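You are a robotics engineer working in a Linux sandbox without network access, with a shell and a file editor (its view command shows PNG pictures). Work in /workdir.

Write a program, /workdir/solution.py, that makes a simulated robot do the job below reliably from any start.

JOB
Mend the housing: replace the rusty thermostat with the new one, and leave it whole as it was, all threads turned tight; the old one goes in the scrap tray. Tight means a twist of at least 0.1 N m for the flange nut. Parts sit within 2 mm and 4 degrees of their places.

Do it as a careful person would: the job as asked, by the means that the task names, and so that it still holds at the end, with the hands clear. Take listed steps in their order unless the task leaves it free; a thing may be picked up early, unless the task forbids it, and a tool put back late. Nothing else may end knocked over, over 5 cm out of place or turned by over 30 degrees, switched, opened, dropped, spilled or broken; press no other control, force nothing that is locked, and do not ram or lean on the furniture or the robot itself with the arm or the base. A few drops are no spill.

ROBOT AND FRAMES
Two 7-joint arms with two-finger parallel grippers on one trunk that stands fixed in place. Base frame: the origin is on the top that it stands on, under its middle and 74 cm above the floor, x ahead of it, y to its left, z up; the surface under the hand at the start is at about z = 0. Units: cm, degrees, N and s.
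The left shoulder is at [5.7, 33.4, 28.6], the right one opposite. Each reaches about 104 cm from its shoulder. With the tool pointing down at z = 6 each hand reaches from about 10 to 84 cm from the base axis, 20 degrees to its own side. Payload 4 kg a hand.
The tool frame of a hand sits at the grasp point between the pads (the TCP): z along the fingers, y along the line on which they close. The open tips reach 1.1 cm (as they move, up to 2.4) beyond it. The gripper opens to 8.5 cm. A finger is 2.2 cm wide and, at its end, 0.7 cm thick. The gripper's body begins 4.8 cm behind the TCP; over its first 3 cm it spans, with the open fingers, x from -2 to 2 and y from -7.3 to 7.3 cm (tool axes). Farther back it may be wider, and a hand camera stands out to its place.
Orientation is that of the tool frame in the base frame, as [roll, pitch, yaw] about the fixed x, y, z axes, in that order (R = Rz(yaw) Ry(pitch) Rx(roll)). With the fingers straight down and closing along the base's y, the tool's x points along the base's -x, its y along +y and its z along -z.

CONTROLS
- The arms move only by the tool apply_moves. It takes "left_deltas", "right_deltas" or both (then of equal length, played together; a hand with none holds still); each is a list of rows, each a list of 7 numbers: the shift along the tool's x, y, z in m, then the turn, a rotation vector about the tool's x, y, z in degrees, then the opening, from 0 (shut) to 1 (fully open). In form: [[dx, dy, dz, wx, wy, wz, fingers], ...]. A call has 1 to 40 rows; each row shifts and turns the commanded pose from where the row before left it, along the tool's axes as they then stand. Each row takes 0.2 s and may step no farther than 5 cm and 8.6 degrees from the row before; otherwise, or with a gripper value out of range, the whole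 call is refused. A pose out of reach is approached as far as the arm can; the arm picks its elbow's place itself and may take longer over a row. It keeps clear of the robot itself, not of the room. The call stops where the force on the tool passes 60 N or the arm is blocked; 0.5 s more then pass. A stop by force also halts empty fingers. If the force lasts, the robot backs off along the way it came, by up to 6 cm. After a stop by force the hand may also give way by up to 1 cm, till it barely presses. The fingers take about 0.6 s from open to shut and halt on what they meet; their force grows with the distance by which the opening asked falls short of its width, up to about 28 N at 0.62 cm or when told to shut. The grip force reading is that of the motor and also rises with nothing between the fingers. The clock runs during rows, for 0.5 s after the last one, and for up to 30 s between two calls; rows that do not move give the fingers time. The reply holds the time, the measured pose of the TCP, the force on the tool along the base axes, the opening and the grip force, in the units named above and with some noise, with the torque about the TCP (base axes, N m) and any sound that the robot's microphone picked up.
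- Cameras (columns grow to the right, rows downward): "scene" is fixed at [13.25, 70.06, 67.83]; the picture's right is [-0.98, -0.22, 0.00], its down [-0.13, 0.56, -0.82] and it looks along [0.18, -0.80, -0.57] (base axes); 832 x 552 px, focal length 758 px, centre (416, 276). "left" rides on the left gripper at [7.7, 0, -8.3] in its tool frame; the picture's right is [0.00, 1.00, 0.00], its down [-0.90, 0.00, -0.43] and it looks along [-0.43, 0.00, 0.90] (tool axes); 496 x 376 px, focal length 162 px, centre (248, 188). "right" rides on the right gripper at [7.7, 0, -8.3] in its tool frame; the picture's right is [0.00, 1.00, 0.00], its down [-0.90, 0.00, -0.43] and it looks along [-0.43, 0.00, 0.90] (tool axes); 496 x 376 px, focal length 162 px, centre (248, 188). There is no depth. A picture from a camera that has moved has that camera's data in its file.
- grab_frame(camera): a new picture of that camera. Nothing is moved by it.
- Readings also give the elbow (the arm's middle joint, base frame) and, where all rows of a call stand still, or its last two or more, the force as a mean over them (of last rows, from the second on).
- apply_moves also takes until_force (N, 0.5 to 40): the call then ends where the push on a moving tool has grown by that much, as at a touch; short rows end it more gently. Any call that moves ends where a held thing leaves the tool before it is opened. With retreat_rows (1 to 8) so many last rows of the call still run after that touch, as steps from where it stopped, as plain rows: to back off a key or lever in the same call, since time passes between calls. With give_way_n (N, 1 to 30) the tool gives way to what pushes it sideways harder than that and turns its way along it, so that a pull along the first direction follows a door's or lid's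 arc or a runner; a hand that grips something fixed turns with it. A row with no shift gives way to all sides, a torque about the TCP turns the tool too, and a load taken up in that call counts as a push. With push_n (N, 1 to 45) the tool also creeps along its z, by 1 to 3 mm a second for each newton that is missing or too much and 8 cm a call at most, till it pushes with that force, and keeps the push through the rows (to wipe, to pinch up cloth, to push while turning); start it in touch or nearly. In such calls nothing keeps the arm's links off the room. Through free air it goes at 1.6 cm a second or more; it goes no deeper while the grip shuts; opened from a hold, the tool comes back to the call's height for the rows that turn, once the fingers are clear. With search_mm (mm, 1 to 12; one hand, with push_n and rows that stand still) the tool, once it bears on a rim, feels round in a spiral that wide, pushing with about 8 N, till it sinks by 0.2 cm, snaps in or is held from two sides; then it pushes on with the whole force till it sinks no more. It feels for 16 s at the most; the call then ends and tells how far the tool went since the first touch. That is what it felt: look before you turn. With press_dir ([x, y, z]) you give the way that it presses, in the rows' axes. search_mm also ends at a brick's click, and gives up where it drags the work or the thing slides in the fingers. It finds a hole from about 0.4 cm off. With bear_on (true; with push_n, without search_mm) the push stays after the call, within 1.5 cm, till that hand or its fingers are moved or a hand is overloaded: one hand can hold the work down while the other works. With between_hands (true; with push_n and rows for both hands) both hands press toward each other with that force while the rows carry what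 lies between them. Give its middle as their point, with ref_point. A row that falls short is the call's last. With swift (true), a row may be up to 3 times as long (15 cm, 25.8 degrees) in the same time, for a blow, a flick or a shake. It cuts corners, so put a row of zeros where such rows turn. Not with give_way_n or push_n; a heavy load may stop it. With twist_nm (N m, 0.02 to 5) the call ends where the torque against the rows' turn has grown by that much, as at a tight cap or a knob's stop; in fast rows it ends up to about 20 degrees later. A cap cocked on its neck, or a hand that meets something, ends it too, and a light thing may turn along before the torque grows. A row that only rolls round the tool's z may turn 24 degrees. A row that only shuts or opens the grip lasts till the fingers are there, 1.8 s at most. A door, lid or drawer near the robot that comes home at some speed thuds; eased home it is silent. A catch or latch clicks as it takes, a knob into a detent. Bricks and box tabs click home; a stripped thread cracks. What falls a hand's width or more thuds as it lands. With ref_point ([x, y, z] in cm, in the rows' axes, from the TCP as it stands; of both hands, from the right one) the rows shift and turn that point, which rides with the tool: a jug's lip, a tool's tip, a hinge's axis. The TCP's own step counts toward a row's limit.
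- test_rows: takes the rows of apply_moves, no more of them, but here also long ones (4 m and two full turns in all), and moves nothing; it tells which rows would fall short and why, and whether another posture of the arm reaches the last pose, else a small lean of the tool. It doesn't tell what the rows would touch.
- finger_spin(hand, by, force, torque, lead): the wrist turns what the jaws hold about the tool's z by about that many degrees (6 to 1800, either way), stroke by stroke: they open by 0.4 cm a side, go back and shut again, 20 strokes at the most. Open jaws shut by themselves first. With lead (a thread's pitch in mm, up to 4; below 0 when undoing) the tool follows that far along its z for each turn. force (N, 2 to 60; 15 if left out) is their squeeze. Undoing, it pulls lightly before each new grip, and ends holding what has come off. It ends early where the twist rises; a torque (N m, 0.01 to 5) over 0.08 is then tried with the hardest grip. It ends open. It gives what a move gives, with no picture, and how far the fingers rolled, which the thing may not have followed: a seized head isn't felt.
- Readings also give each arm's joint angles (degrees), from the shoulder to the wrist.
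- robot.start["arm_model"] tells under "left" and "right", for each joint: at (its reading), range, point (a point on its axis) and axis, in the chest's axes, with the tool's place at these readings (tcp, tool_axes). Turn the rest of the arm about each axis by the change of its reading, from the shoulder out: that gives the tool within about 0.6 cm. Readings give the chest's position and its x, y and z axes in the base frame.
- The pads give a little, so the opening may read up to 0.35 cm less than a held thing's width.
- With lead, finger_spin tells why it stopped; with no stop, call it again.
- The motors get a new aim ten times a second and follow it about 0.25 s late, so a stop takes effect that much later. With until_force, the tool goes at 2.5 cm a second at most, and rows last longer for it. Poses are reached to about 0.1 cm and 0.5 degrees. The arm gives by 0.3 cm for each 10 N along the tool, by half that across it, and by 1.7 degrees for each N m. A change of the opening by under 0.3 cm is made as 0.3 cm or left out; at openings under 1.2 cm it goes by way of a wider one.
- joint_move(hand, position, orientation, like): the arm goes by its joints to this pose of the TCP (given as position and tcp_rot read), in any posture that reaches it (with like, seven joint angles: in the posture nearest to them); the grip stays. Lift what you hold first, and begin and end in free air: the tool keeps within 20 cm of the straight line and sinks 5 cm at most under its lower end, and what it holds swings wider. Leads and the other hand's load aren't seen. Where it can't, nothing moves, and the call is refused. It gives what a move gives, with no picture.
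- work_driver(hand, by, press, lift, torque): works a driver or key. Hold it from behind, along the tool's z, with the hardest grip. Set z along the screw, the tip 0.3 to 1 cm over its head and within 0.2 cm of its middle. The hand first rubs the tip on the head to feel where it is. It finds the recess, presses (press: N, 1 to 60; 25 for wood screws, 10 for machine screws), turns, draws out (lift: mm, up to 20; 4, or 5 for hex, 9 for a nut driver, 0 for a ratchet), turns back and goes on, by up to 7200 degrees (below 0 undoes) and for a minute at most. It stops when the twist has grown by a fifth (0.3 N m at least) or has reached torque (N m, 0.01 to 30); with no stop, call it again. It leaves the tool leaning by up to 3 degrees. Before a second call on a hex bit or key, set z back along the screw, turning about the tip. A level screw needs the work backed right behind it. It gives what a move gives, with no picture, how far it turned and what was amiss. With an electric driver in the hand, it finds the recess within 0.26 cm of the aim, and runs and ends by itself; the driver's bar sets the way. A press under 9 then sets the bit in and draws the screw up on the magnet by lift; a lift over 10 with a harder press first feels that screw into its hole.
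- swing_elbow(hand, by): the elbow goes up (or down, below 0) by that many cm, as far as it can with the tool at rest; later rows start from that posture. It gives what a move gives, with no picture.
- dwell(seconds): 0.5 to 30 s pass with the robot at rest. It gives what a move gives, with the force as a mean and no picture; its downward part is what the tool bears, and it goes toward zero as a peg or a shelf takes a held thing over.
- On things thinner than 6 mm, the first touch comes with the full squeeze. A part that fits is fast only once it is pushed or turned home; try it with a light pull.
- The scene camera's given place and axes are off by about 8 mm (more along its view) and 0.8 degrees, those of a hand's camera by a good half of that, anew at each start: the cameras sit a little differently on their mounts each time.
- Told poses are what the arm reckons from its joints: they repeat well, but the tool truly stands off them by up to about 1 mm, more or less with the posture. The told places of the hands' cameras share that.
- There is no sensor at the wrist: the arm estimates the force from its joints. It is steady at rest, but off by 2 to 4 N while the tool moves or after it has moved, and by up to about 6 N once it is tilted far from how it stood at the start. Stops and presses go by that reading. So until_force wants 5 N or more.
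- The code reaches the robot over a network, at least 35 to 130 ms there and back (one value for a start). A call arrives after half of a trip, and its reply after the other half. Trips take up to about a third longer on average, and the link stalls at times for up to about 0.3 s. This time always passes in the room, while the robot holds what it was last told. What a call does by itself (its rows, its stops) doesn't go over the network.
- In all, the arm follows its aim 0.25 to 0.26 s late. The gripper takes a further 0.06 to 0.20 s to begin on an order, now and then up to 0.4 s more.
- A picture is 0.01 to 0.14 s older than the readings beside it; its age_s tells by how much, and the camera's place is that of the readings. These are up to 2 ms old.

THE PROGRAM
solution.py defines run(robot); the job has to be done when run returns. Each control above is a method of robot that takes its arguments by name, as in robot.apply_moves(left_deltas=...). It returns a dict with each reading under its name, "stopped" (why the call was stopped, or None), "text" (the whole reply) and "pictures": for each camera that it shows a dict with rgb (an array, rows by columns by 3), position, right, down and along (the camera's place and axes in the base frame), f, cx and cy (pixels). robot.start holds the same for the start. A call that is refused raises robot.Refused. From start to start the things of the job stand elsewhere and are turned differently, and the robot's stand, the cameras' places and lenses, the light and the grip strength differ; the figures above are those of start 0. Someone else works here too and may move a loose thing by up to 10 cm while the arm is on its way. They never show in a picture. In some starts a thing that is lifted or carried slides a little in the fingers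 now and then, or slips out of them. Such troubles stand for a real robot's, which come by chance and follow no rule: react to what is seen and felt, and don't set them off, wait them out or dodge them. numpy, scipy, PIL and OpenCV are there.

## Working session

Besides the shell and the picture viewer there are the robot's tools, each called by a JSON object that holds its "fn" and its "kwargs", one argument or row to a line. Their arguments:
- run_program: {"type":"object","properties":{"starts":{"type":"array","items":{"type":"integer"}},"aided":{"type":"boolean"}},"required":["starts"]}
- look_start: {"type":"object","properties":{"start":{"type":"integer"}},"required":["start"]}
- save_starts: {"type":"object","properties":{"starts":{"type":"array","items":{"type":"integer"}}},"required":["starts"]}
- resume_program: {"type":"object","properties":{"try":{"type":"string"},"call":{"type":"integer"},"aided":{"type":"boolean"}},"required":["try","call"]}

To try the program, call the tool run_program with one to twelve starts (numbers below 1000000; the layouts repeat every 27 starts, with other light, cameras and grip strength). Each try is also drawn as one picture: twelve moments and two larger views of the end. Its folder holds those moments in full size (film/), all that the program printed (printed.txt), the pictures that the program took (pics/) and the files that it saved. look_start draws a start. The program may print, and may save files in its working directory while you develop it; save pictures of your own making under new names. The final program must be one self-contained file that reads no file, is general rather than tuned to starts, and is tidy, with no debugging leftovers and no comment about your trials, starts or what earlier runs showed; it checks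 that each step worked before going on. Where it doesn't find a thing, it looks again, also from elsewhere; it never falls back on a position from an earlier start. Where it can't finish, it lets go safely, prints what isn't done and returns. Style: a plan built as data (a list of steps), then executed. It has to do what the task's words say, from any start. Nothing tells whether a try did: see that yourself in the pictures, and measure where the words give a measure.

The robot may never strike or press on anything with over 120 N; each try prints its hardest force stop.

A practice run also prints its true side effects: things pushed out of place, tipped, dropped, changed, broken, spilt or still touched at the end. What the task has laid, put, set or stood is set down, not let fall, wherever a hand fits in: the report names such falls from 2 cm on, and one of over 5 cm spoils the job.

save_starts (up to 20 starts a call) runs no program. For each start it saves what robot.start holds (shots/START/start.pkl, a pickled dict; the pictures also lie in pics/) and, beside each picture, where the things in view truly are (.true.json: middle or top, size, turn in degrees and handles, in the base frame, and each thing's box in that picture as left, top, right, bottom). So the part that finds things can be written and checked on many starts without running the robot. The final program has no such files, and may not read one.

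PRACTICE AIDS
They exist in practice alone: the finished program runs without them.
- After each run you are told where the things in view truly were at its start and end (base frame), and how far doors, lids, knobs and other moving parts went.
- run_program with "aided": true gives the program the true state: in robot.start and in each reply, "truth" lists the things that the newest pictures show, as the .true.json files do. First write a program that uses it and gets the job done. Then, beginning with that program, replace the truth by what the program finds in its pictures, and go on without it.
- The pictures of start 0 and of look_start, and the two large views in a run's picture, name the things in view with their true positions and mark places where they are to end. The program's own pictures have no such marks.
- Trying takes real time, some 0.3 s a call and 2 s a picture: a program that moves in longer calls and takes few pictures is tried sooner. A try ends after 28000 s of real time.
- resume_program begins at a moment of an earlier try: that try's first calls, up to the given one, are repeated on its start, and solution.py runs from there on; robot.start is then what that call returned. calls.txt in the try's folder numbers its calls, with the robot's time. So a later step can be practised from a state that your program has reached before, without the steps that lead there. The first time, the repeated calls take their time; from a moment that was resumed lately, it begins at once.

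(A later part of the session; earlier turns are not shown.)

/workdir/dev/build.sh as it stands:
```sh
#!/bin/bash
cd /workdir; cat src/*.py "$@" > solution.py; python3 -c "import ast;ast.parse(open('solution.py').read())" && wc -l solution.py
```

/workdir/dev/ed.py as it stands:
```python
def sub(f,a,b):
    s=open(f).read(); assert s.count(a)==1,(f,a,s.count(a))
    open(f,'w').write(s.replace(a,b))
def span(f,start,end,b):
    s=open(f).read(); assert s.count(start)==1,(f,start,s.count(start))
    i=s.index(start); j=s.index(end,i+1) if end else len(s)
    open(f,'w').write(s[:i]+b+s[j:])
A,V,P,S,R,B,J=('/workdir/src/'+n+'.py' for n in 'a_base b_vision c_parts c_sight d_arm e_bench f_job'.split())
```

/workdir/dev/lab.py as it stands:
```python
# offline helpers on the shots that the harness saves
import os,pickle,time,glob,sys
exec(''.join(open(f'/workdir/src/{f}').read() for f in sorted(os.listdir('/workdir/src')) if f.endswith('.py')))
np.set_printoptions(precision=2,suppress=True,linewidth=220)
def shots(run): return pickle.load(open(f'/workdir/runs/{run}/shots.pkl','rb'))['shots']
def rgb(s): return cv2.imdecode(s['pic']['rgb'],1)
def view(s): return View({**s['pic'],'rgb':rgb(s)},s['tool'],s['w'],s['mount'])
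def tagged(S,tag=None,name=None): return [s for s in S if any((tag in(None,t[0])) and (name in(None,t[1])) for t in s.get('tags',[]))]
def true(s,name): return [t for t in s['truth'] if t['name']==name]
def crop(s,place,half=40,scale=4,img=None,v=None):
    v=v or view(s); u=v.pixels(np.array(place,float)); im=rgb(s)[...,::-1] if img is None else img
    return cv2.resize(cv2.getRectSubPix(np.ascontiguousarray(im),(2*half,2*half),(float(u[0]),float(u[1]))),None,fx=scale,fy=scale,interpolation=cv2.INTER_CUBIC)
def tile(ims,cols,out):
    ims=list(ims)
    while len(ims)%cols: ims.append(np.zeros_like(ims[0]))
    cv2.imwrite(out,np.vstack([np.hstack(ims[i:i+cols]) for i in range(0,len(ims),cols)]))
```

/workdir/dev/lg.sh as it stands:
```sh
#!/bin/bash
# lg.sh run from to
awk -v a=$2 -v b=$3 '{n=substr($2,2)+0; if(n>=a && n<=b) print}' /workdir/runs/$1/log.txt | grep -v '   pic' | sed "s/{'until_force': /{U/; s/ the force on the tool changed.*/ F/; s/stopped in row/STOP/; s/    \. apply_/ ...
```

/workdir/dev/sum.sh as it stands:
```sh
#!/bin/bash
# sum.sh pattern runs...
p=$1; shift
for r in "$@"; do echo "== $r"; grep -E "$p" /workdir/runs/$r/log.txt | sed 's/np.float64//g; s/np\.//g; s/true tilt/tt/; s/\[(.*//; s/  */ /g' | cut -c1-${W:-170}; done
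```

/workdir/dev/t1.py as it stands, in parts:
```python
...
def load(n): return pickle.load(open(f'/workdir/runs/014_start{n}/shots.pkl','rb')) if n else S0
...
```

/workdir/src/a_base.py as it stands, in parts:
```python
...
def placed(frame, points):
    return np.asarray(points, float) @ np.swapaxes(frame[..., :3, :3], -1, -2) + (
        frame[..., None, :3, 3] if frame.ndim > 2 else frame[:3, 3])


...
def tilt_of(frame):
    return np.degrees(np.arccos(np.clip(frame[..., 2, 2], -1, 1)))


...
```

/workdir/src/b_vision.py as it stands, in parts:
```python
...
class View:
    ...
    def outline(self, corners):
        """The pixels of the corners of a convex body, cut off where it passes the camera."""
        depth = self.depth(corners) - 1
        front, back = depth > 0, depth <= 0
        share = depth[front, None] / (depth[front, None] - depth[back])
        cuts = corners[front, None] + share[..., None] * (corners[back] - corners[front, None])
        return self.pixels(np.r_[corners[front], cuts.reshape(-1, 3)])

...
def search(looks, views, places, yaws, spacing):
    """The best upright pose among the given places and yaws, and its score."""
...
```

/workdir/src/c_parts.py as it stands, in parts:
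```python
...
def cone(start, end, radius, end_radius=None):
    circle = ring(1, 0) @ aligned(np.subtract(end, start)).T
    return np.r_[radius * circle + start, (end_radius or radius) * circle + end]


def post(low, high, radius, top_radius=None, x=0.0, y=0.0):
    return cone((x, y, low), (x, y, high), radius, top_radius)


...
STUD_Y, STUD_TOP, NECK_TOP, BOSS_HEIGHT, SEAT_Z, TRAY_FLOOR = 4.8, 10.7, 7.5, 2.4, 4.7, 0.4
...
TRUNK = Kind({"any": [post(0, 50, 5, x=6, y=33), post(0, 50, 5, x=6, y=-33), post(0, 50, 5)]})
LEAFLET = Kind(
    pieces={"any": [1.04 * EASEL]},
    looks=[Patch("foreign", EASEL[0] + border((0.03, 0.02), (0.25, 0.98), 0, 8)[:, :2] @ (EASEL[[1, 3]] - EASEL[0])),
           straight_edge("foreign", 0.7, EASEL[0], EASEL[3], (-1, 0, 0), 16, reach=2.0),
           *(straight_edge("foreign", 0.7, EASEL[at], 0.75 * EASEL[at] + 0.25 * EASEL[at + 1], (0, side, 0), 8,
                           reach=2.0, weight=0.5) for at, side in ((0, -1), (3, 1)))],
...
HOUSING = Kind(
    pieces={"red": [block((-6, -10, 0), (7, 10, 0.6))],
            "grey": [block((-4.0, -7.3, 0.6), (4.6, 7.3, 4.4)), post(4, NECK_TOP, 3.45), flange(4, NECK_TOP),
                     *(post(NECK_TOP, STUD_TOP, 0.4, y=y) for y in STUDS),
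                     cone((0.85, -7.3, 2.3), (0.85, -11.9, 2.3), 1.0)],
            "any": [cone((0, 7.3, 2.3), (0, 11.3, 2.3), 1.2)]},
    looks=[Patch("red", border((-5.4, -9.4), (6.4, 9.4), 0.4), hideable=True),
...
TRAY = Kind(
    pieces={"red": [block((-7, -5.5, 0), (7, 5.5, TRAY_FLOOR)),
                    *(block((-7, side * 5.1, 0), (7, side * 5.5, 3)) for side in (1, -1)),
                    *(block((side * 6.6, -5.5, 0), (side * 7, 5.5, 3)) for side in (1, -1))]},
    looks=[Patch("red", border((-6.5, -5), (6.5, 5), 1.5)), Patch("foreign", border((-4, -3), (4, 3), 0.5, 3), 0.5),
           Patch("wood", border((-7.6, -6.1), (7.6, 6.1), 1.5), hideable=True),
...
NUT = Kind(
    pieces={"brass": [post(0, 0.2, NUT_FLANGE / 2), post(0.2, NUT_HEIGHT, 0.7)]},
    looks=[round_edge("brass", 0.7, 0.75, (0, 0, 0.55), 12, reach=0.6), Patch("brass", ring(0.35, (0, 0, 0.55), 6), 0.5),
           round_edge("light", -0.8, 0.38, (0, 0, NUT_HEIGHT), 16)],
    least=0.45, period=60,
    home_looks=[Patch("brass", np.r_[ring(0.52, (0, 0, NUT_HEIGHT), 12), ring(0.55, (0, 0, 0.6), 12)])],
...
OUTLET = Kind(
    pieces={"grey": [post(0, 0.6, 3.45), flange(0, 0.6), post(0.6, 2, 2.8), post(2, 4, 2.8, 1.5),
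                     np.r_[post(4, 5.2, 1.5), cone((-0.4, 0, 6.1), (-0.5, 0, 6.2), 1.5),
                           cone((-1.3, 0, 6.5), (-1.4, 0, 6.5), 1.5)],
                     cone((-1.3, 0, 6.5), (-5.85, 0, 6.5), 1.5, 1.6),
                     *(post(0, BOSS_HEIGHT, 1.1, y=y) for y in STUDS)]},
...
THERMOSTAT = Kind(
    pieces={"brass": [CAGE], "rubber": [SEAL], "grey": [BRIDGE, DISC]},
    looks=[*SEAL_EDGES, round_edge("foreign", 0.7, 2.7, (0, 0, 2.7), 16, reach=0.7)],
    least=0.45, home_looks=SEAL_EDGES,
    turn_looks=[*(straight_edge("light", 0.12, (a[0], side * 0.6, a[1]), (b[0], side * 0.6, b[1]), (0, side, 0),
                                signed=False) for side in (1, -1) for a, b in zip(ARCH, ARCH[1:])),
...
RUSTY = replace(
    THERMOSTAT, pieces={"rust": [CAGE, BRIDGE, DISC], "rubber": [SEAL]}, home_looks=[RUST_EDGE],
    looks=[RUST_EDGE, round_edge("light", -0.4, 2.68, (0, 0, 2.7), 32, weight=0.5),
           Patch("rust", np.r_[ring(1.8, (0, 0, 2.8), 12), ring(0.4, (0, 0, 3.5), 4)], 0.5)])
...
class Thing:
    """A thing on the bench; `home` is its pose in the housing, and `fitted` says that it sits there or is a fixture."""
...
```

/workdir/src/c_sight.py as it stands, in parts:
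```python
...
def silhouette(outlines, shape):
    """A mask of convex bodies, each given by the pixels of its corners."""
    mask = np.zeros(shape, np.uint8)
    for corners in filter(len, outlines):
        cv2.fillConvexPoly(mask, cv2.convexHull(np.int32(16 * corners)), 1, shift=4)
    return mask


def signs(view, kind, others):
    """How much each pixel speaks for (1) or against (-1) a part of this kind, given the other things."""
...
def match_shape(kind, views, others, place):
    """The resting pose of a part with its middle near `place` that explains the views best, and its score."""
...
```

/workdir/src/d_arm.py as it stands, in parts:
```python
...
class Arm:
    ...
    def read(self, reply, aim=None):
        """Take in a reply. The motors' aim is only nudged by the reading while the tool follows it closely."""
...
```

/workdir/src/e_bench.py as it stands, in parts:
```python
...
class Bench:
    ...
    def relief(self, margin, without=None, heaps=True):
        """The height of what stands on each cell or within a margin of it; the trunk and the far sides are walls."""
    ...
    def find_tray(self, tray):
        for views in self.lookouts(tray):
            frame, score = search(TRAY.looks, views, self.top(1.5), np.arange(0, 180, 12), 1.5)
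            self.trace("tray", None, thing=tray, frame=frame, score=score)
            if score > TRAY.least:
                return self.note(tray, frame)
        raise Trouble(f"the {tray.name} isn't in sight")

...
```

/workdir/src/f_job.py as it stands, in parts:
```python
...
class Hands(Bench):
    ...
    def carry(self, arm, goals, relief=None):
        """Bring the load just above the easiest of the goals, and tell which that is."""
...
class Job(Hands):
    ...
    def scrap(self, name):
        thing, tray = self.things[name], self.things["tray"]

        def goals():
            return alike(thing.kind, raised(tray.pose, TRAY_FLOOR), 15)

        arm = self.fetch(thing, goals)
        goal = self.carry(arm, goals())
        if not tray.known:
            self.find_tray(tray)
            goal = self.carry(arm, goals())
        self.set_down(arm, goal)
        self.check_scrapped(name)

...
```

View /workdir/runs/027_start76/film.png

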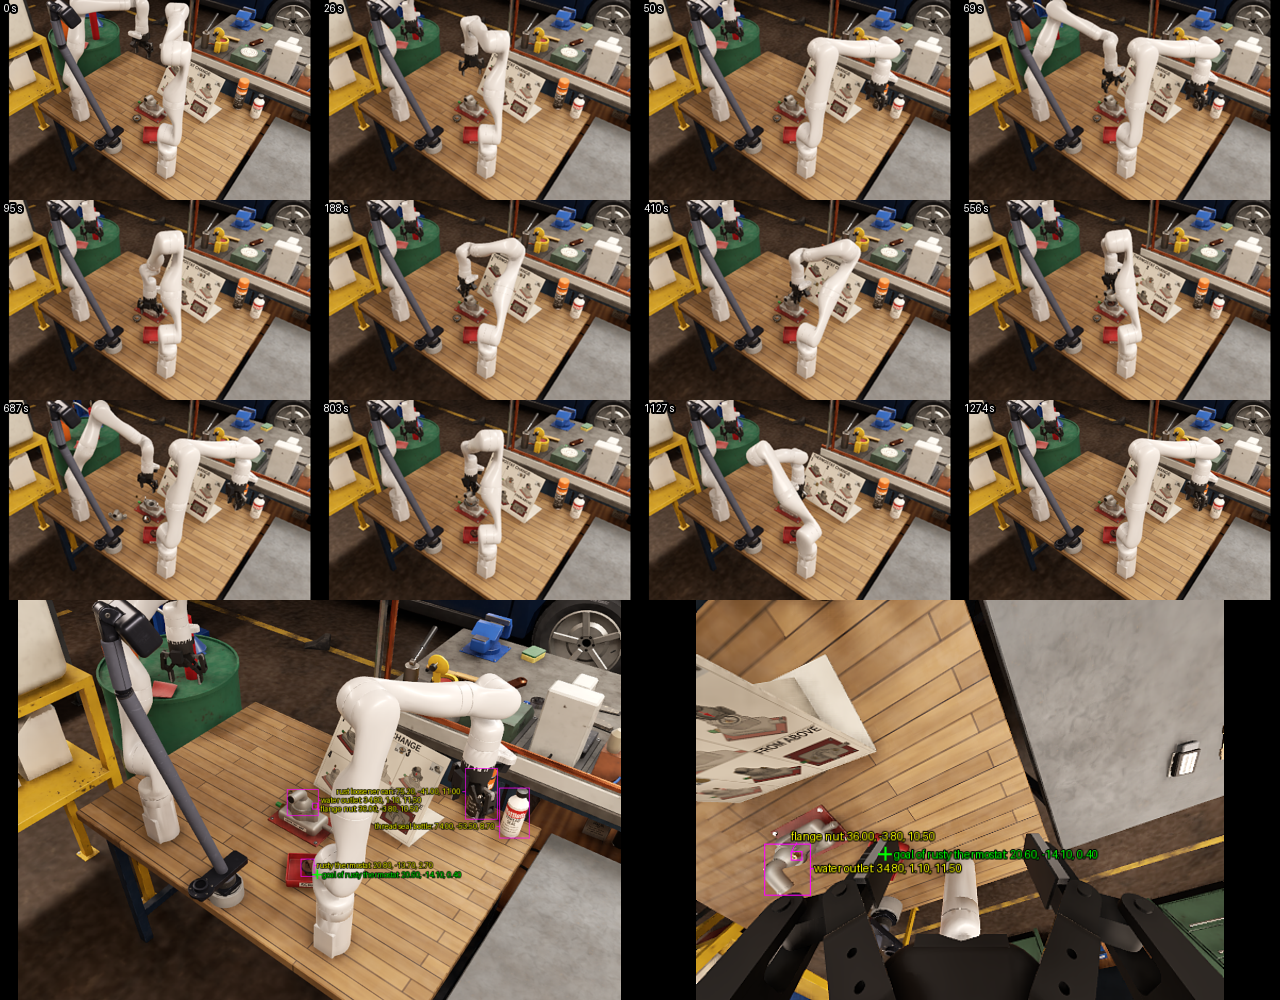

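```bash
cd /workdir && cat > dev/a17.py <<'EOF'
exec(open('/workdir/dev/lab.py').read())
K={'first nut':NUT,'second nut':NUT,'outlet':OUTLET,'new thermostat':THERMOSTAT,'rusty thermostat':RUSTY,'tray':TRAY,'housing':HOUSING,'leaflet':LEAFLET,'trunk':TRUNK}
S=shots('027_start76')
E=[(i,t) for i,s in enumerate(S) for t in s.get('tags',[]) if t[0]=='examined'][1:3]
ims=[]
for i,t in E:
    kind=K[t[1]]; others=[Thing(k,K[k],pose=p) for k,(p,known,_) in S[i]['things'].items() if known and k!=t[1]]
    row=[];row2=[]
    for s in S[i-3:i+1]:
        v=view(s); im=rgb(s)[...,::-1].copy(); place=placed(t[2],kind.middle)
        sg=signs(v,kind,others); g=np.uint8(np.dstack([np.maximum(-sg,0)*255,np.maximum(sg,0)*255,0*sg]))
        m=silhouette([v.outline(placed(t[2],b)) for b in kind.bodies],sg.shape)
        cv2.drawContours(g,cv2.findContours(m,cv2.RETR_EXTERNAL,cv2.CHAIN_APPROX_NONE)[0],-1,(0,0,255),1)
        row.append(crop(s,place,45,3,im,v)); row2.append(crop(s,place,45,3,g,v))
    ims+=row+row2
tile(ims,4,'/workdir/dev/v76.png')
EOF
python3 dev/a17.py
```

```text
(no output)
```

View /workdir/dev/v76.png

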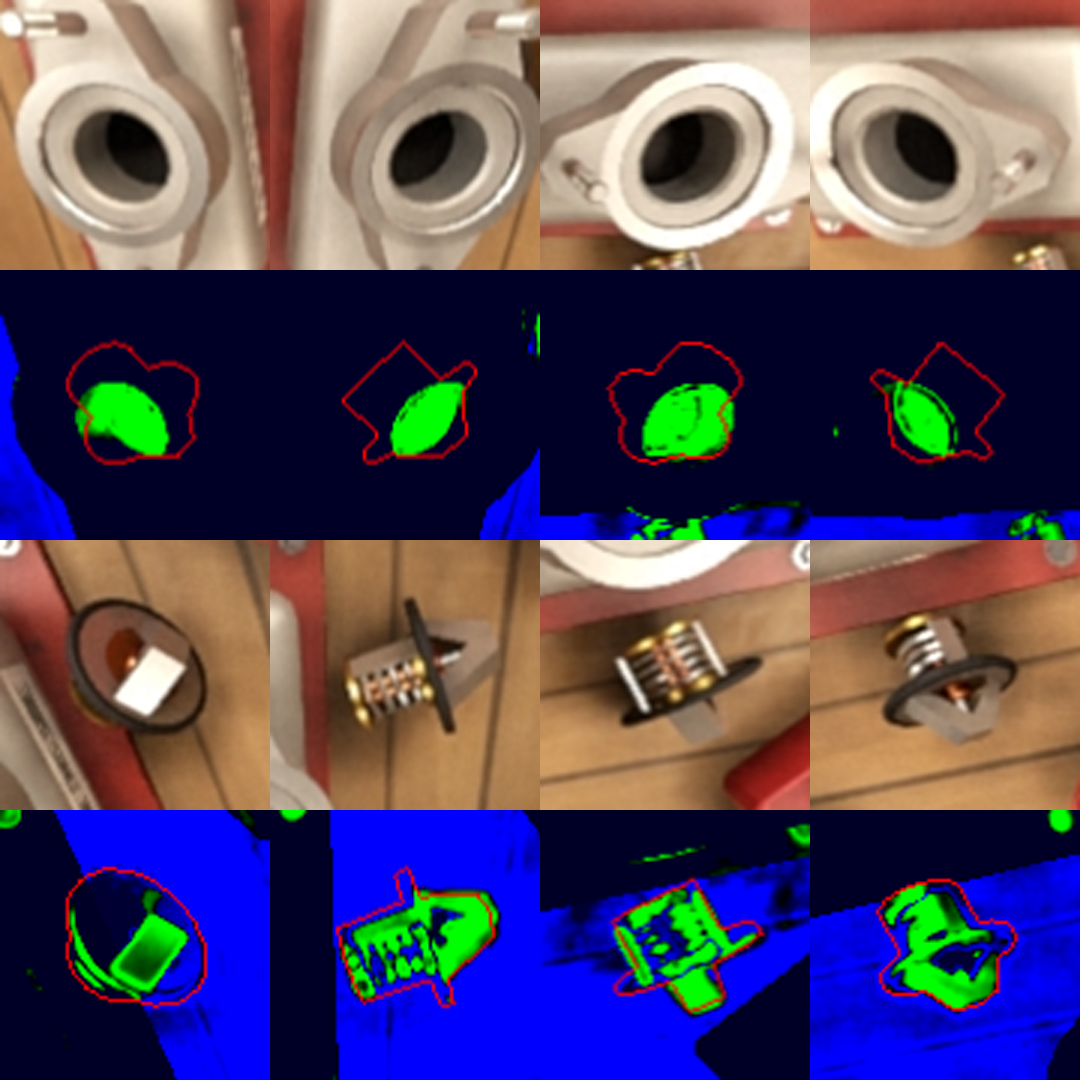

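```bash
cd /workdir && cat > /tmp/e7.py <<'EOF'
exec(open('/workdir/dev/ed.py').read())
sub(P,'''            "any": [cone((0, 7.3, 2.3)''','''            "rubber": [post(7.0, NECK_TOP, 1.8)],  # the bore, which is as dark as a seal
            "any": [cone((0, 7.3, 2.3)''')
sub(J,'''        goal = self.carry(arm, goals())
        if not tray.known:
            self.find_tray(tray)
            goal = self.carry(arm, goals())
''','''        goal = self.carry(arm, goals(), self.relief(0.2, thing))
        if not tray.known:
            self.find_tray(tray)
            goal = self.carry(arm, goals(), self.relief(0.2, thing))
''')
EOF
python3 /tmp/e7.py && cat > dev/a18.py <<'EOF'
exec(open('/workdir/dev/lab.py').read())
K={'first nut':NUT,'second nut':NUT,'outlet':OUTLET,'new thermostat':THERMOSTAT,'rusty thermostat':RUSTY,'tray':TRAY,'housing':HOUSING,'leaflet':LEAFLET,'trunk':TRUNK}
N={"first nut": "flange nut", "second nut": "flange nut", "outlet": "water outlet"}
import re
for r in sorted(glob.glob('/workdir/runs/02[1-7]_*')):
    if not os.path.exists(r+'/shots.pkl'): continue
    S=shots(os.path.basename(r))
    counts=[int(re.search(r"'views': (\d)",l).group(1)) for l in open(r+'/log.txt') if 'EXAMINED' in l]
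    E=[(i,t) for i,s in enumerate(S) for t in s.get('tags',[]) if t[0]=='examined']
    seen=[]
    for (i,t),n in zip(E,counts):
        name,frame,score=t[1:4]; kind=K[name]
        place=placed(frame,kind.middle)
        if score>0.52 or score<0.1 or any(np.linalg.norm(place-p)<1 for p in seen): continue
        seen.append(place)
        V=[view(s) for s in S[i-n+1:i+1]]
        others=[Thing(k,K[k],pose=p) for k,(p,known,_) in S[i]['things'].items() if known and k!=name]
        f,sc=match_shape(kind,V,others,np.r_[place[:2],max(place[2],kind.middle[2])])
        tr=[x for s in S[i-n+1:i+1] for x in s['truth'] if x['name']==N.get(name,name)]
        err=min([np.linalg.norm(np.array(x['centre'])-place) for x in tr],default=-1)
        print(os.path.basename(r),name[-6:],np.round(place),'err',round(err,1),'old',round(score,2),'new',round(sc,2),round(tilt_of(f)))
EOF
timeout 560 python3 dev/a18.py
```

```text
021_start30 mostat [ 34. -14.   2.] err 0.6 old 0.4 new 0.4 70
021_start31 nd nut [14. 59.  0.] err 52.7 old 0.24 new -0.09 0
021_start31 mostat [36. -5.  5.] err 15.7 old 0.3 new -0.09 72
022_start36 mostat [-10.  59.   4.] err 57.8 old 0.37 new -0.68 135
022_start37 mostat [27. 11.  5.] err 21.2 old 0.29 new -0.09 68
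022_start38 st nut [-8. 21.  0.] err 33.5 old 0.12 new -0.02 97
022_start38 mostat [36.  5.  5.] err 14.3 old 0.34 new -0.08 72
022_start39 mostat [-12. -16.   2.] err 45.5 old 0.34 new -0.77 0
022_start40 st nut [33. 28.  1.] err 0.1 old 0.51 new 0.5 99
022_start41 mostat [37. 15.  5.] err 11.8 old 0.32 new -0.08 69
022_start41 mostat [17. 27.  3.] err 0.6 old 0.41 new 0.31 65
025_start62 mostat [-0.  5.  2.] err -1 old 0.14 new -0.1 0
025_start62 mostat [ 39. -54.  -0.] err -1 old 0.12 new -0.36 124
025_start62 mostat [0. 3. 3.] err -1 old 0.18 new -0.0 144
027_start76 mostat [36.  1.  5.] err -1 old 0.24 new -0.09 65
027_start76 mostat [28. -2.  2.] err -1 old 0.26 new 0.24 69
```

```bash
cd /workdir && sed -i 's/^FAINT_MATCH, CLEAR_MATCH = .*/FAINT_MATCH, CLEAR_MATCH = 0.1, 0.3/' src/e_bench.py && cp -r src dev/old/src_028 && dev/build.sh dev/harness.py dev/x4.py
```

```text
1732 solution.py
```

{"fn": "run_program", "kwargs": {
  "starts": [36,37,38,39,42,43,44,45],
  "aided": true
}}

```text
start 36: the program ran to its end; ended at 1823 s after 835 calls; force stops 0; side effects: none; picture: runs/028_start36/film.png
truly, at the start (base frame, cm): new thermostat middle [27.9, 15.4, 2.3], turned 175.0 degrees; water outlet middle [34.8, 16.0, 11.5], turned -90.0 degrees; flange nut middle [36.0, 20.8, 10.5], turned -90.0 degrees; flange nut middle [36.0, 11.2, 10.5], turned -90.0 degrees; scrap tray top [17.2, -1.7, 0.4], turned -70.0 degrees; leaflet middle [65.6, 22.5, 13.3], turned -90.0 degrees
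truly, at the end (base frame, cm): new thermostat middle [48.9, 17.1, 2.3], turned 44.0 degrees; water outlet middle [49.2, 29.8, 4.0], turned -18.0 degrees; flange nut middle [51.4, 10.2, 0.6], turned 1.0 degrees; flange nut middle [42.0, -1.1, 0.6], turned 0.0 degrees; rusty thermostat middle [17.6, -1.3, 2.7], turned -129.0 degrees; scrap tray top [17.2, -1.7, 0.4], turned -70.0 degrees; rust loosener can middle [75.2, -26.0, 11.0], turned -95.0 degrees; thread seal bottle middle [74.0, -38.5, 8.7], turned -81.0 degrees
To recover: the fingers met something at the new thermostat.
To recover: the left hand didn't arrive: out of reach.
To recover: the fingers met something at the new thermostat.
To recover: the fingers met something at the new thermostat.
end 1822.8 s, 835 calls, 255 pictures, cpu 101

start 37: the program ran to its end; ended at 1220 s after 508 calls; force stops 0; side effects: none; picture: runs/028_start37/film.png
truly, at the start (base frame, cm): new thermostat middle [17.2, 29.0, 2.3], turned 18.0 degrees; water outlet middle [24.8, 11.0, 11.5], turned -90.0 degrees; flange nut middle [26.0, 15.8, 10.5], turned -90.0 degrees; flange nut middle [26.0, 6.2, 10.5], turned -90.0 degrees; scrap tray top [29.5, -16.9, 0.4], turned -115.0 degrees; leaflet middle [54.2, -1.3, 13.3], turned -93.0 degrees; scrap tray middle [29.5, -16.9, 1.5], turned -115.0 degrees
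truly, at the end (base frame, cm): new thermostat middle [40.2, 17.1, 2.3], turned -94.0 degrees; water outlet middle [17.6, -8.9, 4.0], turned 143.0 degrees; flange nut middle [42.0, 24.5, 0.6], turned 151.0 degrees; flange nut middle [39.1, 5.9, 0.6], turned 0.0 degrees; rusty thermostat middle [29.6, -16.2, 2.7], turned -100.0 degrees; scrap tray top [29.5, -16.9, 0.4], turned -115.0 degrees; rust loosener can middle [65.2, -31.0, 11.0], turned -95.0 degrees; thread seal bottle middle [64.0, -43.5, 8.7], turned -81.0 degrees; scrap tray middle [29.5, -16.9, 1.5], turned -115.0 degrees
end 1220.4 s, 508 calls, 139 pictures, cpu 56

start 38: the program ran to its end; ended at 1041 s after 438 calls; force stops 0; side effects: none; picture: runs/028_start38/film.png
truly, at the start (base frame, cm): new thermostat middle [20.4, 22.7, 2.3], turned -152.0 degrees; water outlet middle [34.8, 6.0, 11.5], turned -90.0 degrees; flange nut middle [36.0, 10.8, 10.5], turned -90.0 degrees; flange nut middle [36.0, 1.2, 10.5], turned -90.0 degrees; scrap tray top [19.6, -15.5, 0.4], turned -58.0 degrees; leaflet middle [58.6, 0.9, 13.3], turned -89.0 degrees; scrap tray middle [19.6, -15.5, 1.5], turned -58.0 degrees
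truly, at the end (base frame, cm): new thermostat middle [25.0, 20.3, 2.3], turned -116.0 degrees; water outlet middle [22.0, 1.8, 4.0], turned -30.0 degrees; flange nut middle [38.6, 20.9, 0.6], turned 16.0 degrees; flange nut middle [32.1, -11.1, 0.6], turned 0.0 degrees; rusty thermostat middle [20.3, -14.9, 2.7], turned -116.0 degrees; scrap tray top [19.6, -15.5, 0.4], turned -58.0 degrees; rust loosener can middle [75.2, -36.0, 11.0], turned -95.0 degrees; thread seal bottle middle [74.0, -48.5, 8.7], turned -81.0 degrees
end 1040.9 s, 438 calls, 118 pictures, cpu 41

start 39: the program ran to its end; ended at 1150 s after 485 calls; force stops 0; side effects: none; picture: runs/028_start39/film.png
truly, at the start (base frame, cm): new thermostat middle [24.2, 10.9, 2.3], turned -38.0 degrees; water outlet middle [34.8, 11.0, 11.5], turned -90.0 degrees; flange nut middle [36.0, 15.8, 10.5], turned -90.0 degrees; flange nut middle [36.0, 6.2, 10.5], turned -90.0 degrees; scrap tray top [39.7, -16.0, 0.4], turned -58.0 degrees; scrap tray middle [39.7, -16.0, 1.5], turned -58.0 degrees
truly, at the end (base frame, cm): new thermostat middle [20.6, 14.8, 2.3], turned -68.0 degrees; water outlet middle [16.9, 1.5, 4.0], turned -32.0 degrees; flange nut middle [35.8, 28.6, 0.6], turned 100.0 degrees; flange nut middle [32.0, -5.1, 0.6], turned 0.0 degrees; rusty thermostat middle [39.7, -15.2, 2.7], turned -103.0 degrees; scrap tray top [39.7, -16.0, 0.4], turned -58.0 degrees; scrap tray middle [39.7, -16.0, 1.5], turned -58.0 degrees; rust loosener can middle [75.2, -31.0, 11.0], turned -95.0 degrees
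To recover: neither hand gets at the first nut.
To recover: neither hand gets at the first nut.
end 1149.7 s, 485 calls, 136 pictures, cpu 52

start 42: the program ran to its end; ended at 1046 s after 440 calls; force stops 0; side effects: none; picture: runs/028_start42/film.png
truly, at the start (base frame, cm): new thermostat middle [31.9, 33.1, 2.3], turned 15.0 degrees; water outlet middle [34.8, 16.0, 11.5], turned -90.0 degrees; flange nut middle [36.0, 20.8, 10.5], turned -90.0 degrees; flange nut middle [36.0, 11.2, 10.5], turned -90.0 degrees; scrap tray top [38.6, -9.6, 0.4], turned -62.0 degrees; scrap tray middle [38.6, -9.6, 1.5], turned -62.0 degrees; leaflet middle [63.6, 5.3, 13.3], turned -91.0 degrees
truly, at the end (base frame, cm): new thermostat middle [31.9, 33.1, 2.3], turned 15.0 degrees; water outlet middle [26.6, 16.7, 2.7], turned -39.0 degrees; flange nut middle [48.9, 21.1, 0.6], turned -30.0 degrees; flange nut middle [46.9, 0.9, 0.6], turned 0.0 degrees; rusty thermostat middle [36.1, 16.0, 7.0], turned -91.0 degrees; scrap tray top [38.6, -9.6, 0.4], turned -62.0 degrees; scrap tray middle [38.6, -9.6, 1.5], turned -62.0 degrees; leaflet middle [63.6, 5.3, 13.3], turned -91.0 degrees
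To recover: the right hand didn't arrive: out of reach.
To recover: the right hand didn't arrive: out of reach.
To recover: the right hand didn't arrive: out of reach.
To recover: the right hand didn't arrive: out of reach.
To put the rusty thermostat in the tray: the right hand didn't arrive: out of reach.
To put the rusty thermostat in the tray: the right hand didn't arrive: out of reach.
To put the rusty thermostat in the tray: the right hand didn't arrive: out of reach.
To put the rusty thermostat in the tray: the right hand didn't arrive: out of reach.
Not done: put the rusty thermostat in the tray; x
end 1045.7 s, 440 calls, 122 pictures, cpu 46

start 43: the program ran to its end; ended at 1083 s after 458 calls; force stops 0; side effects: none; picture: runs/028_start43/film.png
truly, at the start (base frame, cm): new thermostat middle [39.9, 27.7, 2.3], turned -159.0 degrees; water outlet middle [34.8, 16.0, 11.5], turned -90.0 degrees; flange nut middle [36.0, 20.8, 10.5], turned -90.0 degrees; flange nut middle [36.0, 11.2, 10.5], turned -90.0 degrees; scrap tray top [39.4, -6.7, 0.4], turned -90.0 degrees; scrap tray middle [39.4, -6.7, 1.5], turned -90.0 degrees; leaflet middle [60.4, 27.3, 13.3], turned -83.0 degrees
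truly, at the end (base frame, cm): new thermostat middle [42.0, 32.2, 2.3], turned 134.0 degrees; water outlet middle [24.4, 17.8, 4.0], turned -72.0 degrees; flange nut middle [34.3, 22.3, 5.2], turned -72.0 degrees; flange nut middle [23.1, 11.0, 0.6], turned 0.0 degrees; rusty thermostat middle [39.5, -6.1, 2.7], turned -106.0 degrees; scrap tray top [39.4, -6.7, 0.4], turned -90.0 degrees; scrap tray middle [39.4, -6.7, 1.5], turned -90.0 degrees; rust loosener can middle [75.2, -26.0, 11.0], turned -95.0 degrees; thread seal bottle middle [74.0, -38.5, 8.7], turned -81.0 degrees
To recover: neither hand gets at the first nut.
To recover: neither hand gets at the first nut.
To recover: neither hand gets at the first nut.
To recover: neither hand gets at the first nut.
To recover: the fingers didn't close on the new thermostat.
end 1083.2 s, 458 calls, 136 pictures, cpu 53

start 44: the program ran to its end; ended at 1074 s after 437 calls; force stops 0; side effects: none; picture: runs/028_start44/film.png
truly, at the start (base frame, cm): new thermostat middle [20.8, 2.6, 2.3], turned -99.0 degrees; water outlet middle [34.8, 6.0, 11.5], turned -90.0 degrees; flange nut middle [36.0, 10.8, 10.5], turned -90.0 degrees; flange nut middle [36.0, 1.2, 10.5], turned -90.0 degrees; scrap tray top [34.0, -14.6, 0.4], turned -117.0 degrees; leaflet middle [57.4, 16.0, 13.3], turned -91.0 degrees; scrap tray middle [34.0, -14.6, 1.5], turned -117.0 degrees
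truly, at the end (base frame, cm): new thermostat middle [22.0, 3.0, 2.3], turned -60.0 degrees; water outlet middle [38.9, 25.0, 4.0], turned -90.0 degrees; flange nut middle [37.7, 14.5, 1.2], turned -46.0 degrees; flange nut middle [23.0, 12.1, 0.6], turned -30.0 degrees; rusty thermostat middle [34.3, -14.1, 2.7], turned -101.0 degrees; scrap tray top [34.0, -14.6, 0.4], turned -117.0 degrees; rust loosener can middle [75.2, -36.0, 11.0], turned -95.0 degrees; scrap tray middle [34.0, -14.6, 1.5], turned -117.0 degrees; thread seal bottle middle [74.0, -48.5, 8.7], turned -81.0 degrees
To recover: neither hand gets at the first nut.
To recover: neither hand gets at the first nut.
To recover: neither hand gets at the first nut.
To recover: neither hand gets at the first nut.
end 1074.2 s, 437 calls, 128 pictures, cpu 51

start 45: the program ran to its end; ended at 1484 s after 658 calls; force stops 0; side effects: none; picture: runs/028_start45/film.png
truly, at the start (base frame, cm): new thermostat middle [28.4, 41.7, 2.3], turned -122.0 degrees; water outlet middle [29.8, 16.0, 11.5], turned -90.0 degrees; flange nut middle [31.0, 20.8, 10.5], turned -90.0 degrees; flange nut middle [31.0, 11.2, 10.5], turned -90.0 degrees; scrap tray top [11.4, 18.7, 0.4], turned 81.0 degrees; leaflet middle [53.9, 28.7, 13.3], turned -106.0 degrees
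truly, at the end (base frame, cm): new thermostat middle [29.0, -2.0, 2.3], turned 60.0 degrees; water outlet middle [18.2, -2.1, 4.0], turned -90.0 degrees; flange nut middle [36.9, -1.2, 0.6], turned 0.0 degrees; rusty thermostat middle [11.9, 18.4, 2.7], turned -98.0 degrees; scrap tray top [11.4, 18.7, 0.4], turned 81.0 degrees
To recover: the fingers met something at the first nut.
To recover: the fingers met something at the first nut.
To recover: the fingers met something at the first nut.
To recover: the fingers met something at the first nut.
end 1484.2 s, 658 calls, 176 pictures, cpu 77
```

```bash
cd /workdir; for r in runs/028_*; do echo $r $(grep RESULT $r/log.txt | sed 's/.*RESULT//; s/first nut/n/; s/new thermostat/t/; s/outlet/o/; s/ True/+/; s/ False/ FAIL/'); done; f() { W=190 dev/sum.sh 'TROUBLE|DROPPED|EXAMINED|CLOSED|CHOSE|RESULT' $1 | sed "s/CHOSE\(.*\).'starts.:/CH\1/; s/new thermostat/NT/; s/first nut/N1/" | grep -B${2:-9} -m1 'RESULT.*False' | cut -c1-165; }; f 028_start42 14; f 028_start43 5; f 028_start44 5; f 028_start45 7
```

```text
runs/028_start36 n+ 32 n+ 68 n+ 23 n+ 23 o+ 123 o+ 77 t+ 70 t+ 438 t+ 173
runs/028_start37 n+ 91 n+ 26 n+ 46 n+ 28 o+ 78 o+ 19 t+ 18 t+ 79 t+ 73
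runs/028_start38 n+ 25 n+ 89 n+ 28 n+ 26 o+ 21 o+ 45 t+ 19 t+ 39 t+ 22
runs/028_start39 n+ 24 n+ 166 n+ 25 n+ 25 o+ 43 o+ 72 t+ 22 t+ 20 t+ 19
runs/028_start42 n+ 79 n+ 74 n+ 67 n+ 72 o+ 20 o FAIL 62
runs/028_start43 n+ 34 n+ 22 n FAIL 101 o+ 23 o+ 17 t+ 38 t+ 118 t+ 19
runs/028_start44 n FAIL 146 o+ 28 o+ 53 t+ 44 t+ 70 t+ 39
runs/028_start45 n+ 172 n+ 25 n+ 26 n FAIL 208 o+ 70 o+ 93 t+ 20 t+ 20 t+ 26
 947.2 #379 CH outlet est [26.13 4.09 0. ] -28 tilt 0 ERR [ 0.07 -0.05 0. ] 0.1 tt 0  4, 'cost': (2.706401083527453), 'grip': (3.0, (179.99999879258172), (0.0))}
 947.2 #379 CH outlet est [26.13 4.09 0. ] -28 tilt 0 ERR [ 0.07 -0.05 0. ] 0.1 tt 0  4, 'cost': (5.035608056408727), 'grip': (3.0, (179.99999879258172), (0.0))}
 960.8 #385 CLOSED l outlet est [26.11 4.12 0. ] -28 tilt 0 ERR [ 0.05 -0.02 0. ] 0.4 tt 0 inhand [-0.13 -0.02 6.68] w 3.0 
 964.4 #387 DROPPED outlet [36.1 15.96 11.98]
 964.4 #387 TROUBLE the outlet slipped out 
 993.6 #405 TROUBLE the right hand has no free way 
 998.8 #409 EXAMINED outlet est [13.23 1.85 3.18] 30 tilt 111 ERR [-0.02 -0.01 -0.25] 0.3 tt 112 score 0.71 {'views': 4}
 998.8 #409 CH outlet est [13.23 1.85 3.18] 30 tilt 111 ERR [-0.02 -0.01 -0.25] 0.3 tt 112  0, 'cost': inf, 'grip': None}
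 998.8 #409 CH outlet est [13.23 1.85 3.18] 30 tilt 111 ERR [-0.02 -0.01 -0.25] 0.3 tt 112  1800, 'cost': (14.37161661168264), 'grip': (3.1, (132.7747455379815), (4.
 1016.0 #415 CLOSED r outlet est [13.23 1.85 3.18] 30 tilt 111 ERR [-0.22 0.09 -0.25] 3.3 tt 113 inhand [-1.41 -1.01 3.29] w 3.0 
 1020.6 #418 TROUBLE the right hand didn't arrive: out of reach 
 1022.4 #420 TROUBLE the right hand didn't arrive: out of reach 
 1024.1 #422 TROUBLE the right hand didn't arrive: out of reach 
 1026.0 #424 TROUBLE the right hand didn't arrive: out of reach 
 1026.0 #424 RESULT outlet False 62
 516.3 #208 EXAMINED N1 est [32.75 20.06 5.15] 6 tilt 98 ERR [ 0.07 0.14 -0.13] 1.2 tt 97 score 0.46 {'views': 4}
 516.3 #208 CH N1 est [32.75 20.06 5.15] 6 tilt 98 ERR [ 0.07 0.14 -0.13] 1.2 tt 97  0, 'cost': inf, 'grip': None}
 516.3 #208 CH N1 est [32.75 20.06 5.15] 6 tilt 98 ERR [ 0.07 0.14 -0.13] 1.2 tt 97  0, 'cost': inf, 'grip': None}
 516.3 #208 CH N1 est [32.75 20.06 5.15] 6 tilt 98 ERR [ 0.07 0.14 -0.13] 1.2 tt 97  0, 'cost': inf, 'grip': None}
 516.3 #208 TROUBLE neither hand gets at the N1 
 516.3 #208 RESULT N1 False 101
 497.4 #182 EXAMINED N1 est [37.65 14.5 0.6 ] -111 tilt 0 ERR [-0.05 -0. 0. ] 25.3 tt 0 score 0.38 {'views': 4}
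 497.4 #182 CH N1 est [37.72 14.57 0.6 ] -137 tilt 0 ERR [0.02 0.07 0. ] -0.7 tt 0  0, 'cost': inf, 'grip': None}
 497.4 #182 CH N1 est [37.72 14.57 0.6 ] -137 tilt 0 ERR [0.02 0.07 0. ] -0.7 tt 0  0, 'cost': inf, 'grip': None}
 497.4 #182 CH N1 est [37.72 14.57 0.6 ] -137 tilt 0 ERR [0.02 0.07 0. ] -0.7 tt 0  0, 'cost': inf, 'grip': None}
 497.4 #182 TROUBLE neither hand gets at the N1 
 497.4 #182 RESULT N1 False 146
 743.5 #346 CH N1 est [34.27 24.34 0.6 ] -175 tilt 0 ERR [-0.03 0.04 0. ] 2.1 tt 0  42, 'cost': (17.380511845867723), 'grip': (1.4, (179.99999914622634), (0.0))}
 764.5 #355 TROUBLE the fingers met something at the N1 
 797.9 #376 EXAMINED N1 est [34.25 24.33 0.6 ] 166 tilt 0 ERR [-0.05 0.03 0. ] -16.9 tt 0 score 0.70 {'views': 4}
 797.9 #376 CH N1 est [34.27 24.37 0.6 ] -176 tilt 0 ERR [-0.03 0.07 0. ] 1.1 tt 0  0, 'cost': inf, 'grip': None}
 797.9 #376 CH N1 est [34.27 24.37 0.6 ] -176 tilt 0 ERR [-0.03 0.07 0. ] 1.1 tt 0  0, 'cost': inf, 'grip': None}
 797.9 #376 CH N1 est [34.27 24.37 0.6 ] -176 tilt 0 ERR [-0.03 0.07 0. ] 1.1 tt 0  40, 'cost': (18.187426153408985), 'grip': (1.4, (179.99999914622634), (0.0))}
 817.8 #385 TROUBLE the fingers met something at the N1 
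 820.1 #387 RESULT N1 False 208
```

```bash
cd /workdir && dev/lg.sh 028_start42 410 422 140 | grep -v -e TROUBLE -e CHOSE; grep -B3 -m1 "didn't arrive" runs/028_start36/log.txt | cut -c1-150;  W=190 dev/sum.sh 'TROUBLE|DROPPED|EXAMINED|CLOSED|CHOSE|RESULT|LET GO' 028_start36 | sed "s/CHOSE\(.*\).'starts.:/CH\1/; s/new thermostat/NT/; s/ERR.*tt/tt/" | grep -v -e 'inf,' -e 'free way' | grep -B26 'RESULT.*438' | cut -c1-140; python3 - <<'EOF'
import pickle,numpy as np
s=pickle.load(open('/workdir/shots/0/start.pkl','rb'))
print(s['pictures']['scene']['position'])
EOF
```

```text
 1008.4 #410 r 7 {} [23.13 7.97 12. ] [-146. 35. 83.] w 5.24 F [-1.4 0.1 -0.8] Tz -0.03 j [-26 6] 
 1010.7 #411 r 9 {U12.0} [23.15 7.89 7.86] [-146. 35. 83.] w 5.24 F [-1.6 -0.1 -0.5] Tz 0.11 j [-26 7] 
 1011.6 #413 r 1 {} [23.65 8.31 7.82] [-146. 35. 83.] w 5.24 F [-2.4 0.3 -0.4] Tz 0.17 j [-25 7] 
 1014.6 #414 r 12 {U6.0} [20.02 5.99 3.9 ] [-146. 35. 83.] w 5.24 F [-0.3 0.2 -1.2] Tz 0.0 j [-26 7] 
 1016.0 #415 r 2 {} [19.97 6.02 3.95] [-146. 35. 83.] w 3.0 F [-1.3 1.3 0.4] Tz -0.02 j [-26 7] 
 1016.0 #415 CLOSED r outlet est [13.23 1.85 3.18] 30 tilt 111 ERR [-0.22 0.09 -0.25] 3.3 true tilt 113 inhand [-1.41 -1.01 3.29] w 3.0 
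 1017.1 #416 r 2 {} [19.97 5.93 5.36] [-146. 35. 83.] w 3.0 F [ 0.4 0.4 -5.1] Tz -0.2 j [-26 6] 
 1019.7 #417 r 17 {} [27.25 12.61 12.11] [-146. 35. 83.] w 3.0 F [-1.9 0.4 -3. ] Tz -0.1 j [-25 6] 
 1020.6 #418 r 3 {} [27.53 12.57 13.14] [-146. 34. 82.] w 3.0 F [-1.7 1.3 -4.2] Tz 0.03 j [-20 8] 
 1021.6 #419 r 9 {} [27.8 12.8 13.21] [-146. 33. 82.] w 3.0 F [-0.7 0.4 -3.5] Tz -0.02 j [-20 8] 
 1022.4 #420 r 3 {} [28.06 12.7 14.29] [-147. 33. 81.] w 3.0 F [-1.2 0.2 -2.7] Tz -0.05 j [-20 8] 
 1023.3 #421 r 9 {} [28.27 12.89 14.3 ] [-147. 33. 81.] w 3.0 F [-1.8 0.6 -2.9] Tz -0.02 j [-20 7] 
 1024.1 #422 r 3 {} [28.38 12.78 15.07] [-147. 32. 81.] w 3.0 F [-1.4 1.1 -4. ] Tz 0.0 j [-22 7] 
 1407.9 #598    pic 179
 1409.3 #599    . apply_ l 2 {} [60.13 -1.73 23.41] [-178.    9.   -2.] w 7.25 F [ 0.6 -1.5  1.3] Tz -0.07 j [-18 -30] 
 1410.0 #600    . apply_ l 1 {} [60.13 -1.72 23.42] [-178.    9.   -2.] w 7.25 F [ 0.7 -1.6  1.3] Tz -0.08 j [-18 -30] 
 1410.0 #600 TROUBLE the left hand didn't arrive: out of reach [('new thermostat', [57.8, -1.1, 2.4], 66), ('water outlet', [49.2, 29.8, 4.0], 0), ('f
 1170.7 #471 CH NT est [35.97 -2.55 0. ] 154 tilt 0 tt 0  4, 'cost': (0.9967808026150963), 'grip': (1.2, (180.0), (0.0))}
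 1170.7 #471 RESULT NT True 70
 1170.7 #471 CH NT est [35.97 -2.55 0. ] 154 tilt 0 tt 0  4, 'cost': (0.9967808026150963), 'grip': (1.2, (180.0), (0.0))}
 1170.7 #471 CH NT est [35.97 -2.55 0. ] 154 tilt 0 tt 0  4, 'cost': (6.524639334849136), 'grip': (1.2, (180.0), (0.0))}
 1182.0 #477 CLOSED r NT est [35.99 -2.54 0. ] 154 tilt 0 tt 0 inhand [0.09 0.06 5.53] w 1.2 
 1186.0 #479 DROPPED NT [36.03 16.07 9.6 ]
 1186.0 #479 TROUBLE the NT slipped out 
 1213.2 #498 EXAMINED NT est [55.58 -0.85 1.32] 23 tilt 68 tt 66 score 0.18 {'views': 4}
 1281.6 #535 CH NT est [55.58 -0.85 1.32] 23 tilt 68 tt 66  868, 'cost': (9.497228632338798), 'grip': (5.4, (168.47831643200158), (2.99999
 1298.1 #540 TROUBLE the fingers met something at the NT 
 1329.3 #560 EXAMINED NT est [55.58 -0.86 1.3 ] 3 tilt 69 tt 66 score 0.14 {'views': 4}
 1394.7 #593 CH NT est [55.58 -0.86 1.3 ] 3 tilt 69 tt 66  880, 'cost': (12.523759692770057), 'grip': (5.4, (171.07533209143855), (2.99999
 1410.0 #600 TROUBLE the left hand didn't arrive: out of reach 
 1410.0 #600 CH NT est [55.58 -0.86 1.3 ] 3 tilt 69 tt 66  880, 'cost': (14.545315091211396), 'grip': (5.4, (171.07533209143855), (5.83333
 1423.3 #605 TROUBLE the fingers met something at the NT 
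 1446.7 #622 EXAMINED NT est [55.62 -0.73 1.19] 26 tilt 69 tt 67 score 0.11 {'views': 4}
 1526.3 #665 EXAMINED NT est [57.73 -2.54 0.59] 82 tilt 53 tt 67 score 0.19 {'views': 4}
 1526.3 #665 CH NT est [57.73 -2.54 0.59] 82 tilt 53 tt 67  68, 'cost': (14.875894762221085), 'grip': (5.4, (155.0332200009917), (6.5833
 1539.4 #672 CLOSED r NT est [57.73 -2.54 0.59] 82 tilt 53 tt 67 inhand [-0.01 0.06 0.55] w 4.87 
 1549.2 #680 LET GO r NT est [53.98 -7.18 0.28] 158 tilt 10 tt 66 inhand [-1.48 -0.62 6.47] w 6.6 score 0.19 
 1573.5 #694 EXAMINED NT est [51.73 -8.34 1.5 ] -141 tilt 70 tt 66 score 0.56 {'views': 4}
 1573.5 #694 CH NT est [51.73 -8.34 1.5 ] -141 tilt 70 tt 66  856, 'cost': (9.048955506182772), 'grip': (5.4, (166.66097832221388), (2.9
 1586.8 #700 CLOSED r NT est [51.73 -8.34 1.5 ] -141 tilt 70 tt 66 inhand [-0.28 -0.03 0.97] w 5.33 
 1599.7 #709 LET GO r NT est [56.21 -8.13 0. ] -36 tilt 0 tt 0 inhand [-2.31 0.03 7.34] w 7.2 score 0.82 
 1623.9 #724 EXAMINED NT est [56.1 -7.99 0. ] 83 tilt 0 tt 0 score 0.92 {'views': 4}
 1623.9 #724 CH NT est [56.13 -8. 0. ] 145 tilt 0 tt 0  4, 'cost': (0.18099526558848794), 'grip': (1.2, (180.0), (0.0))}
 1623.9 #724 RESULT NT True 438
[13.25 70.06 67.83]
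```

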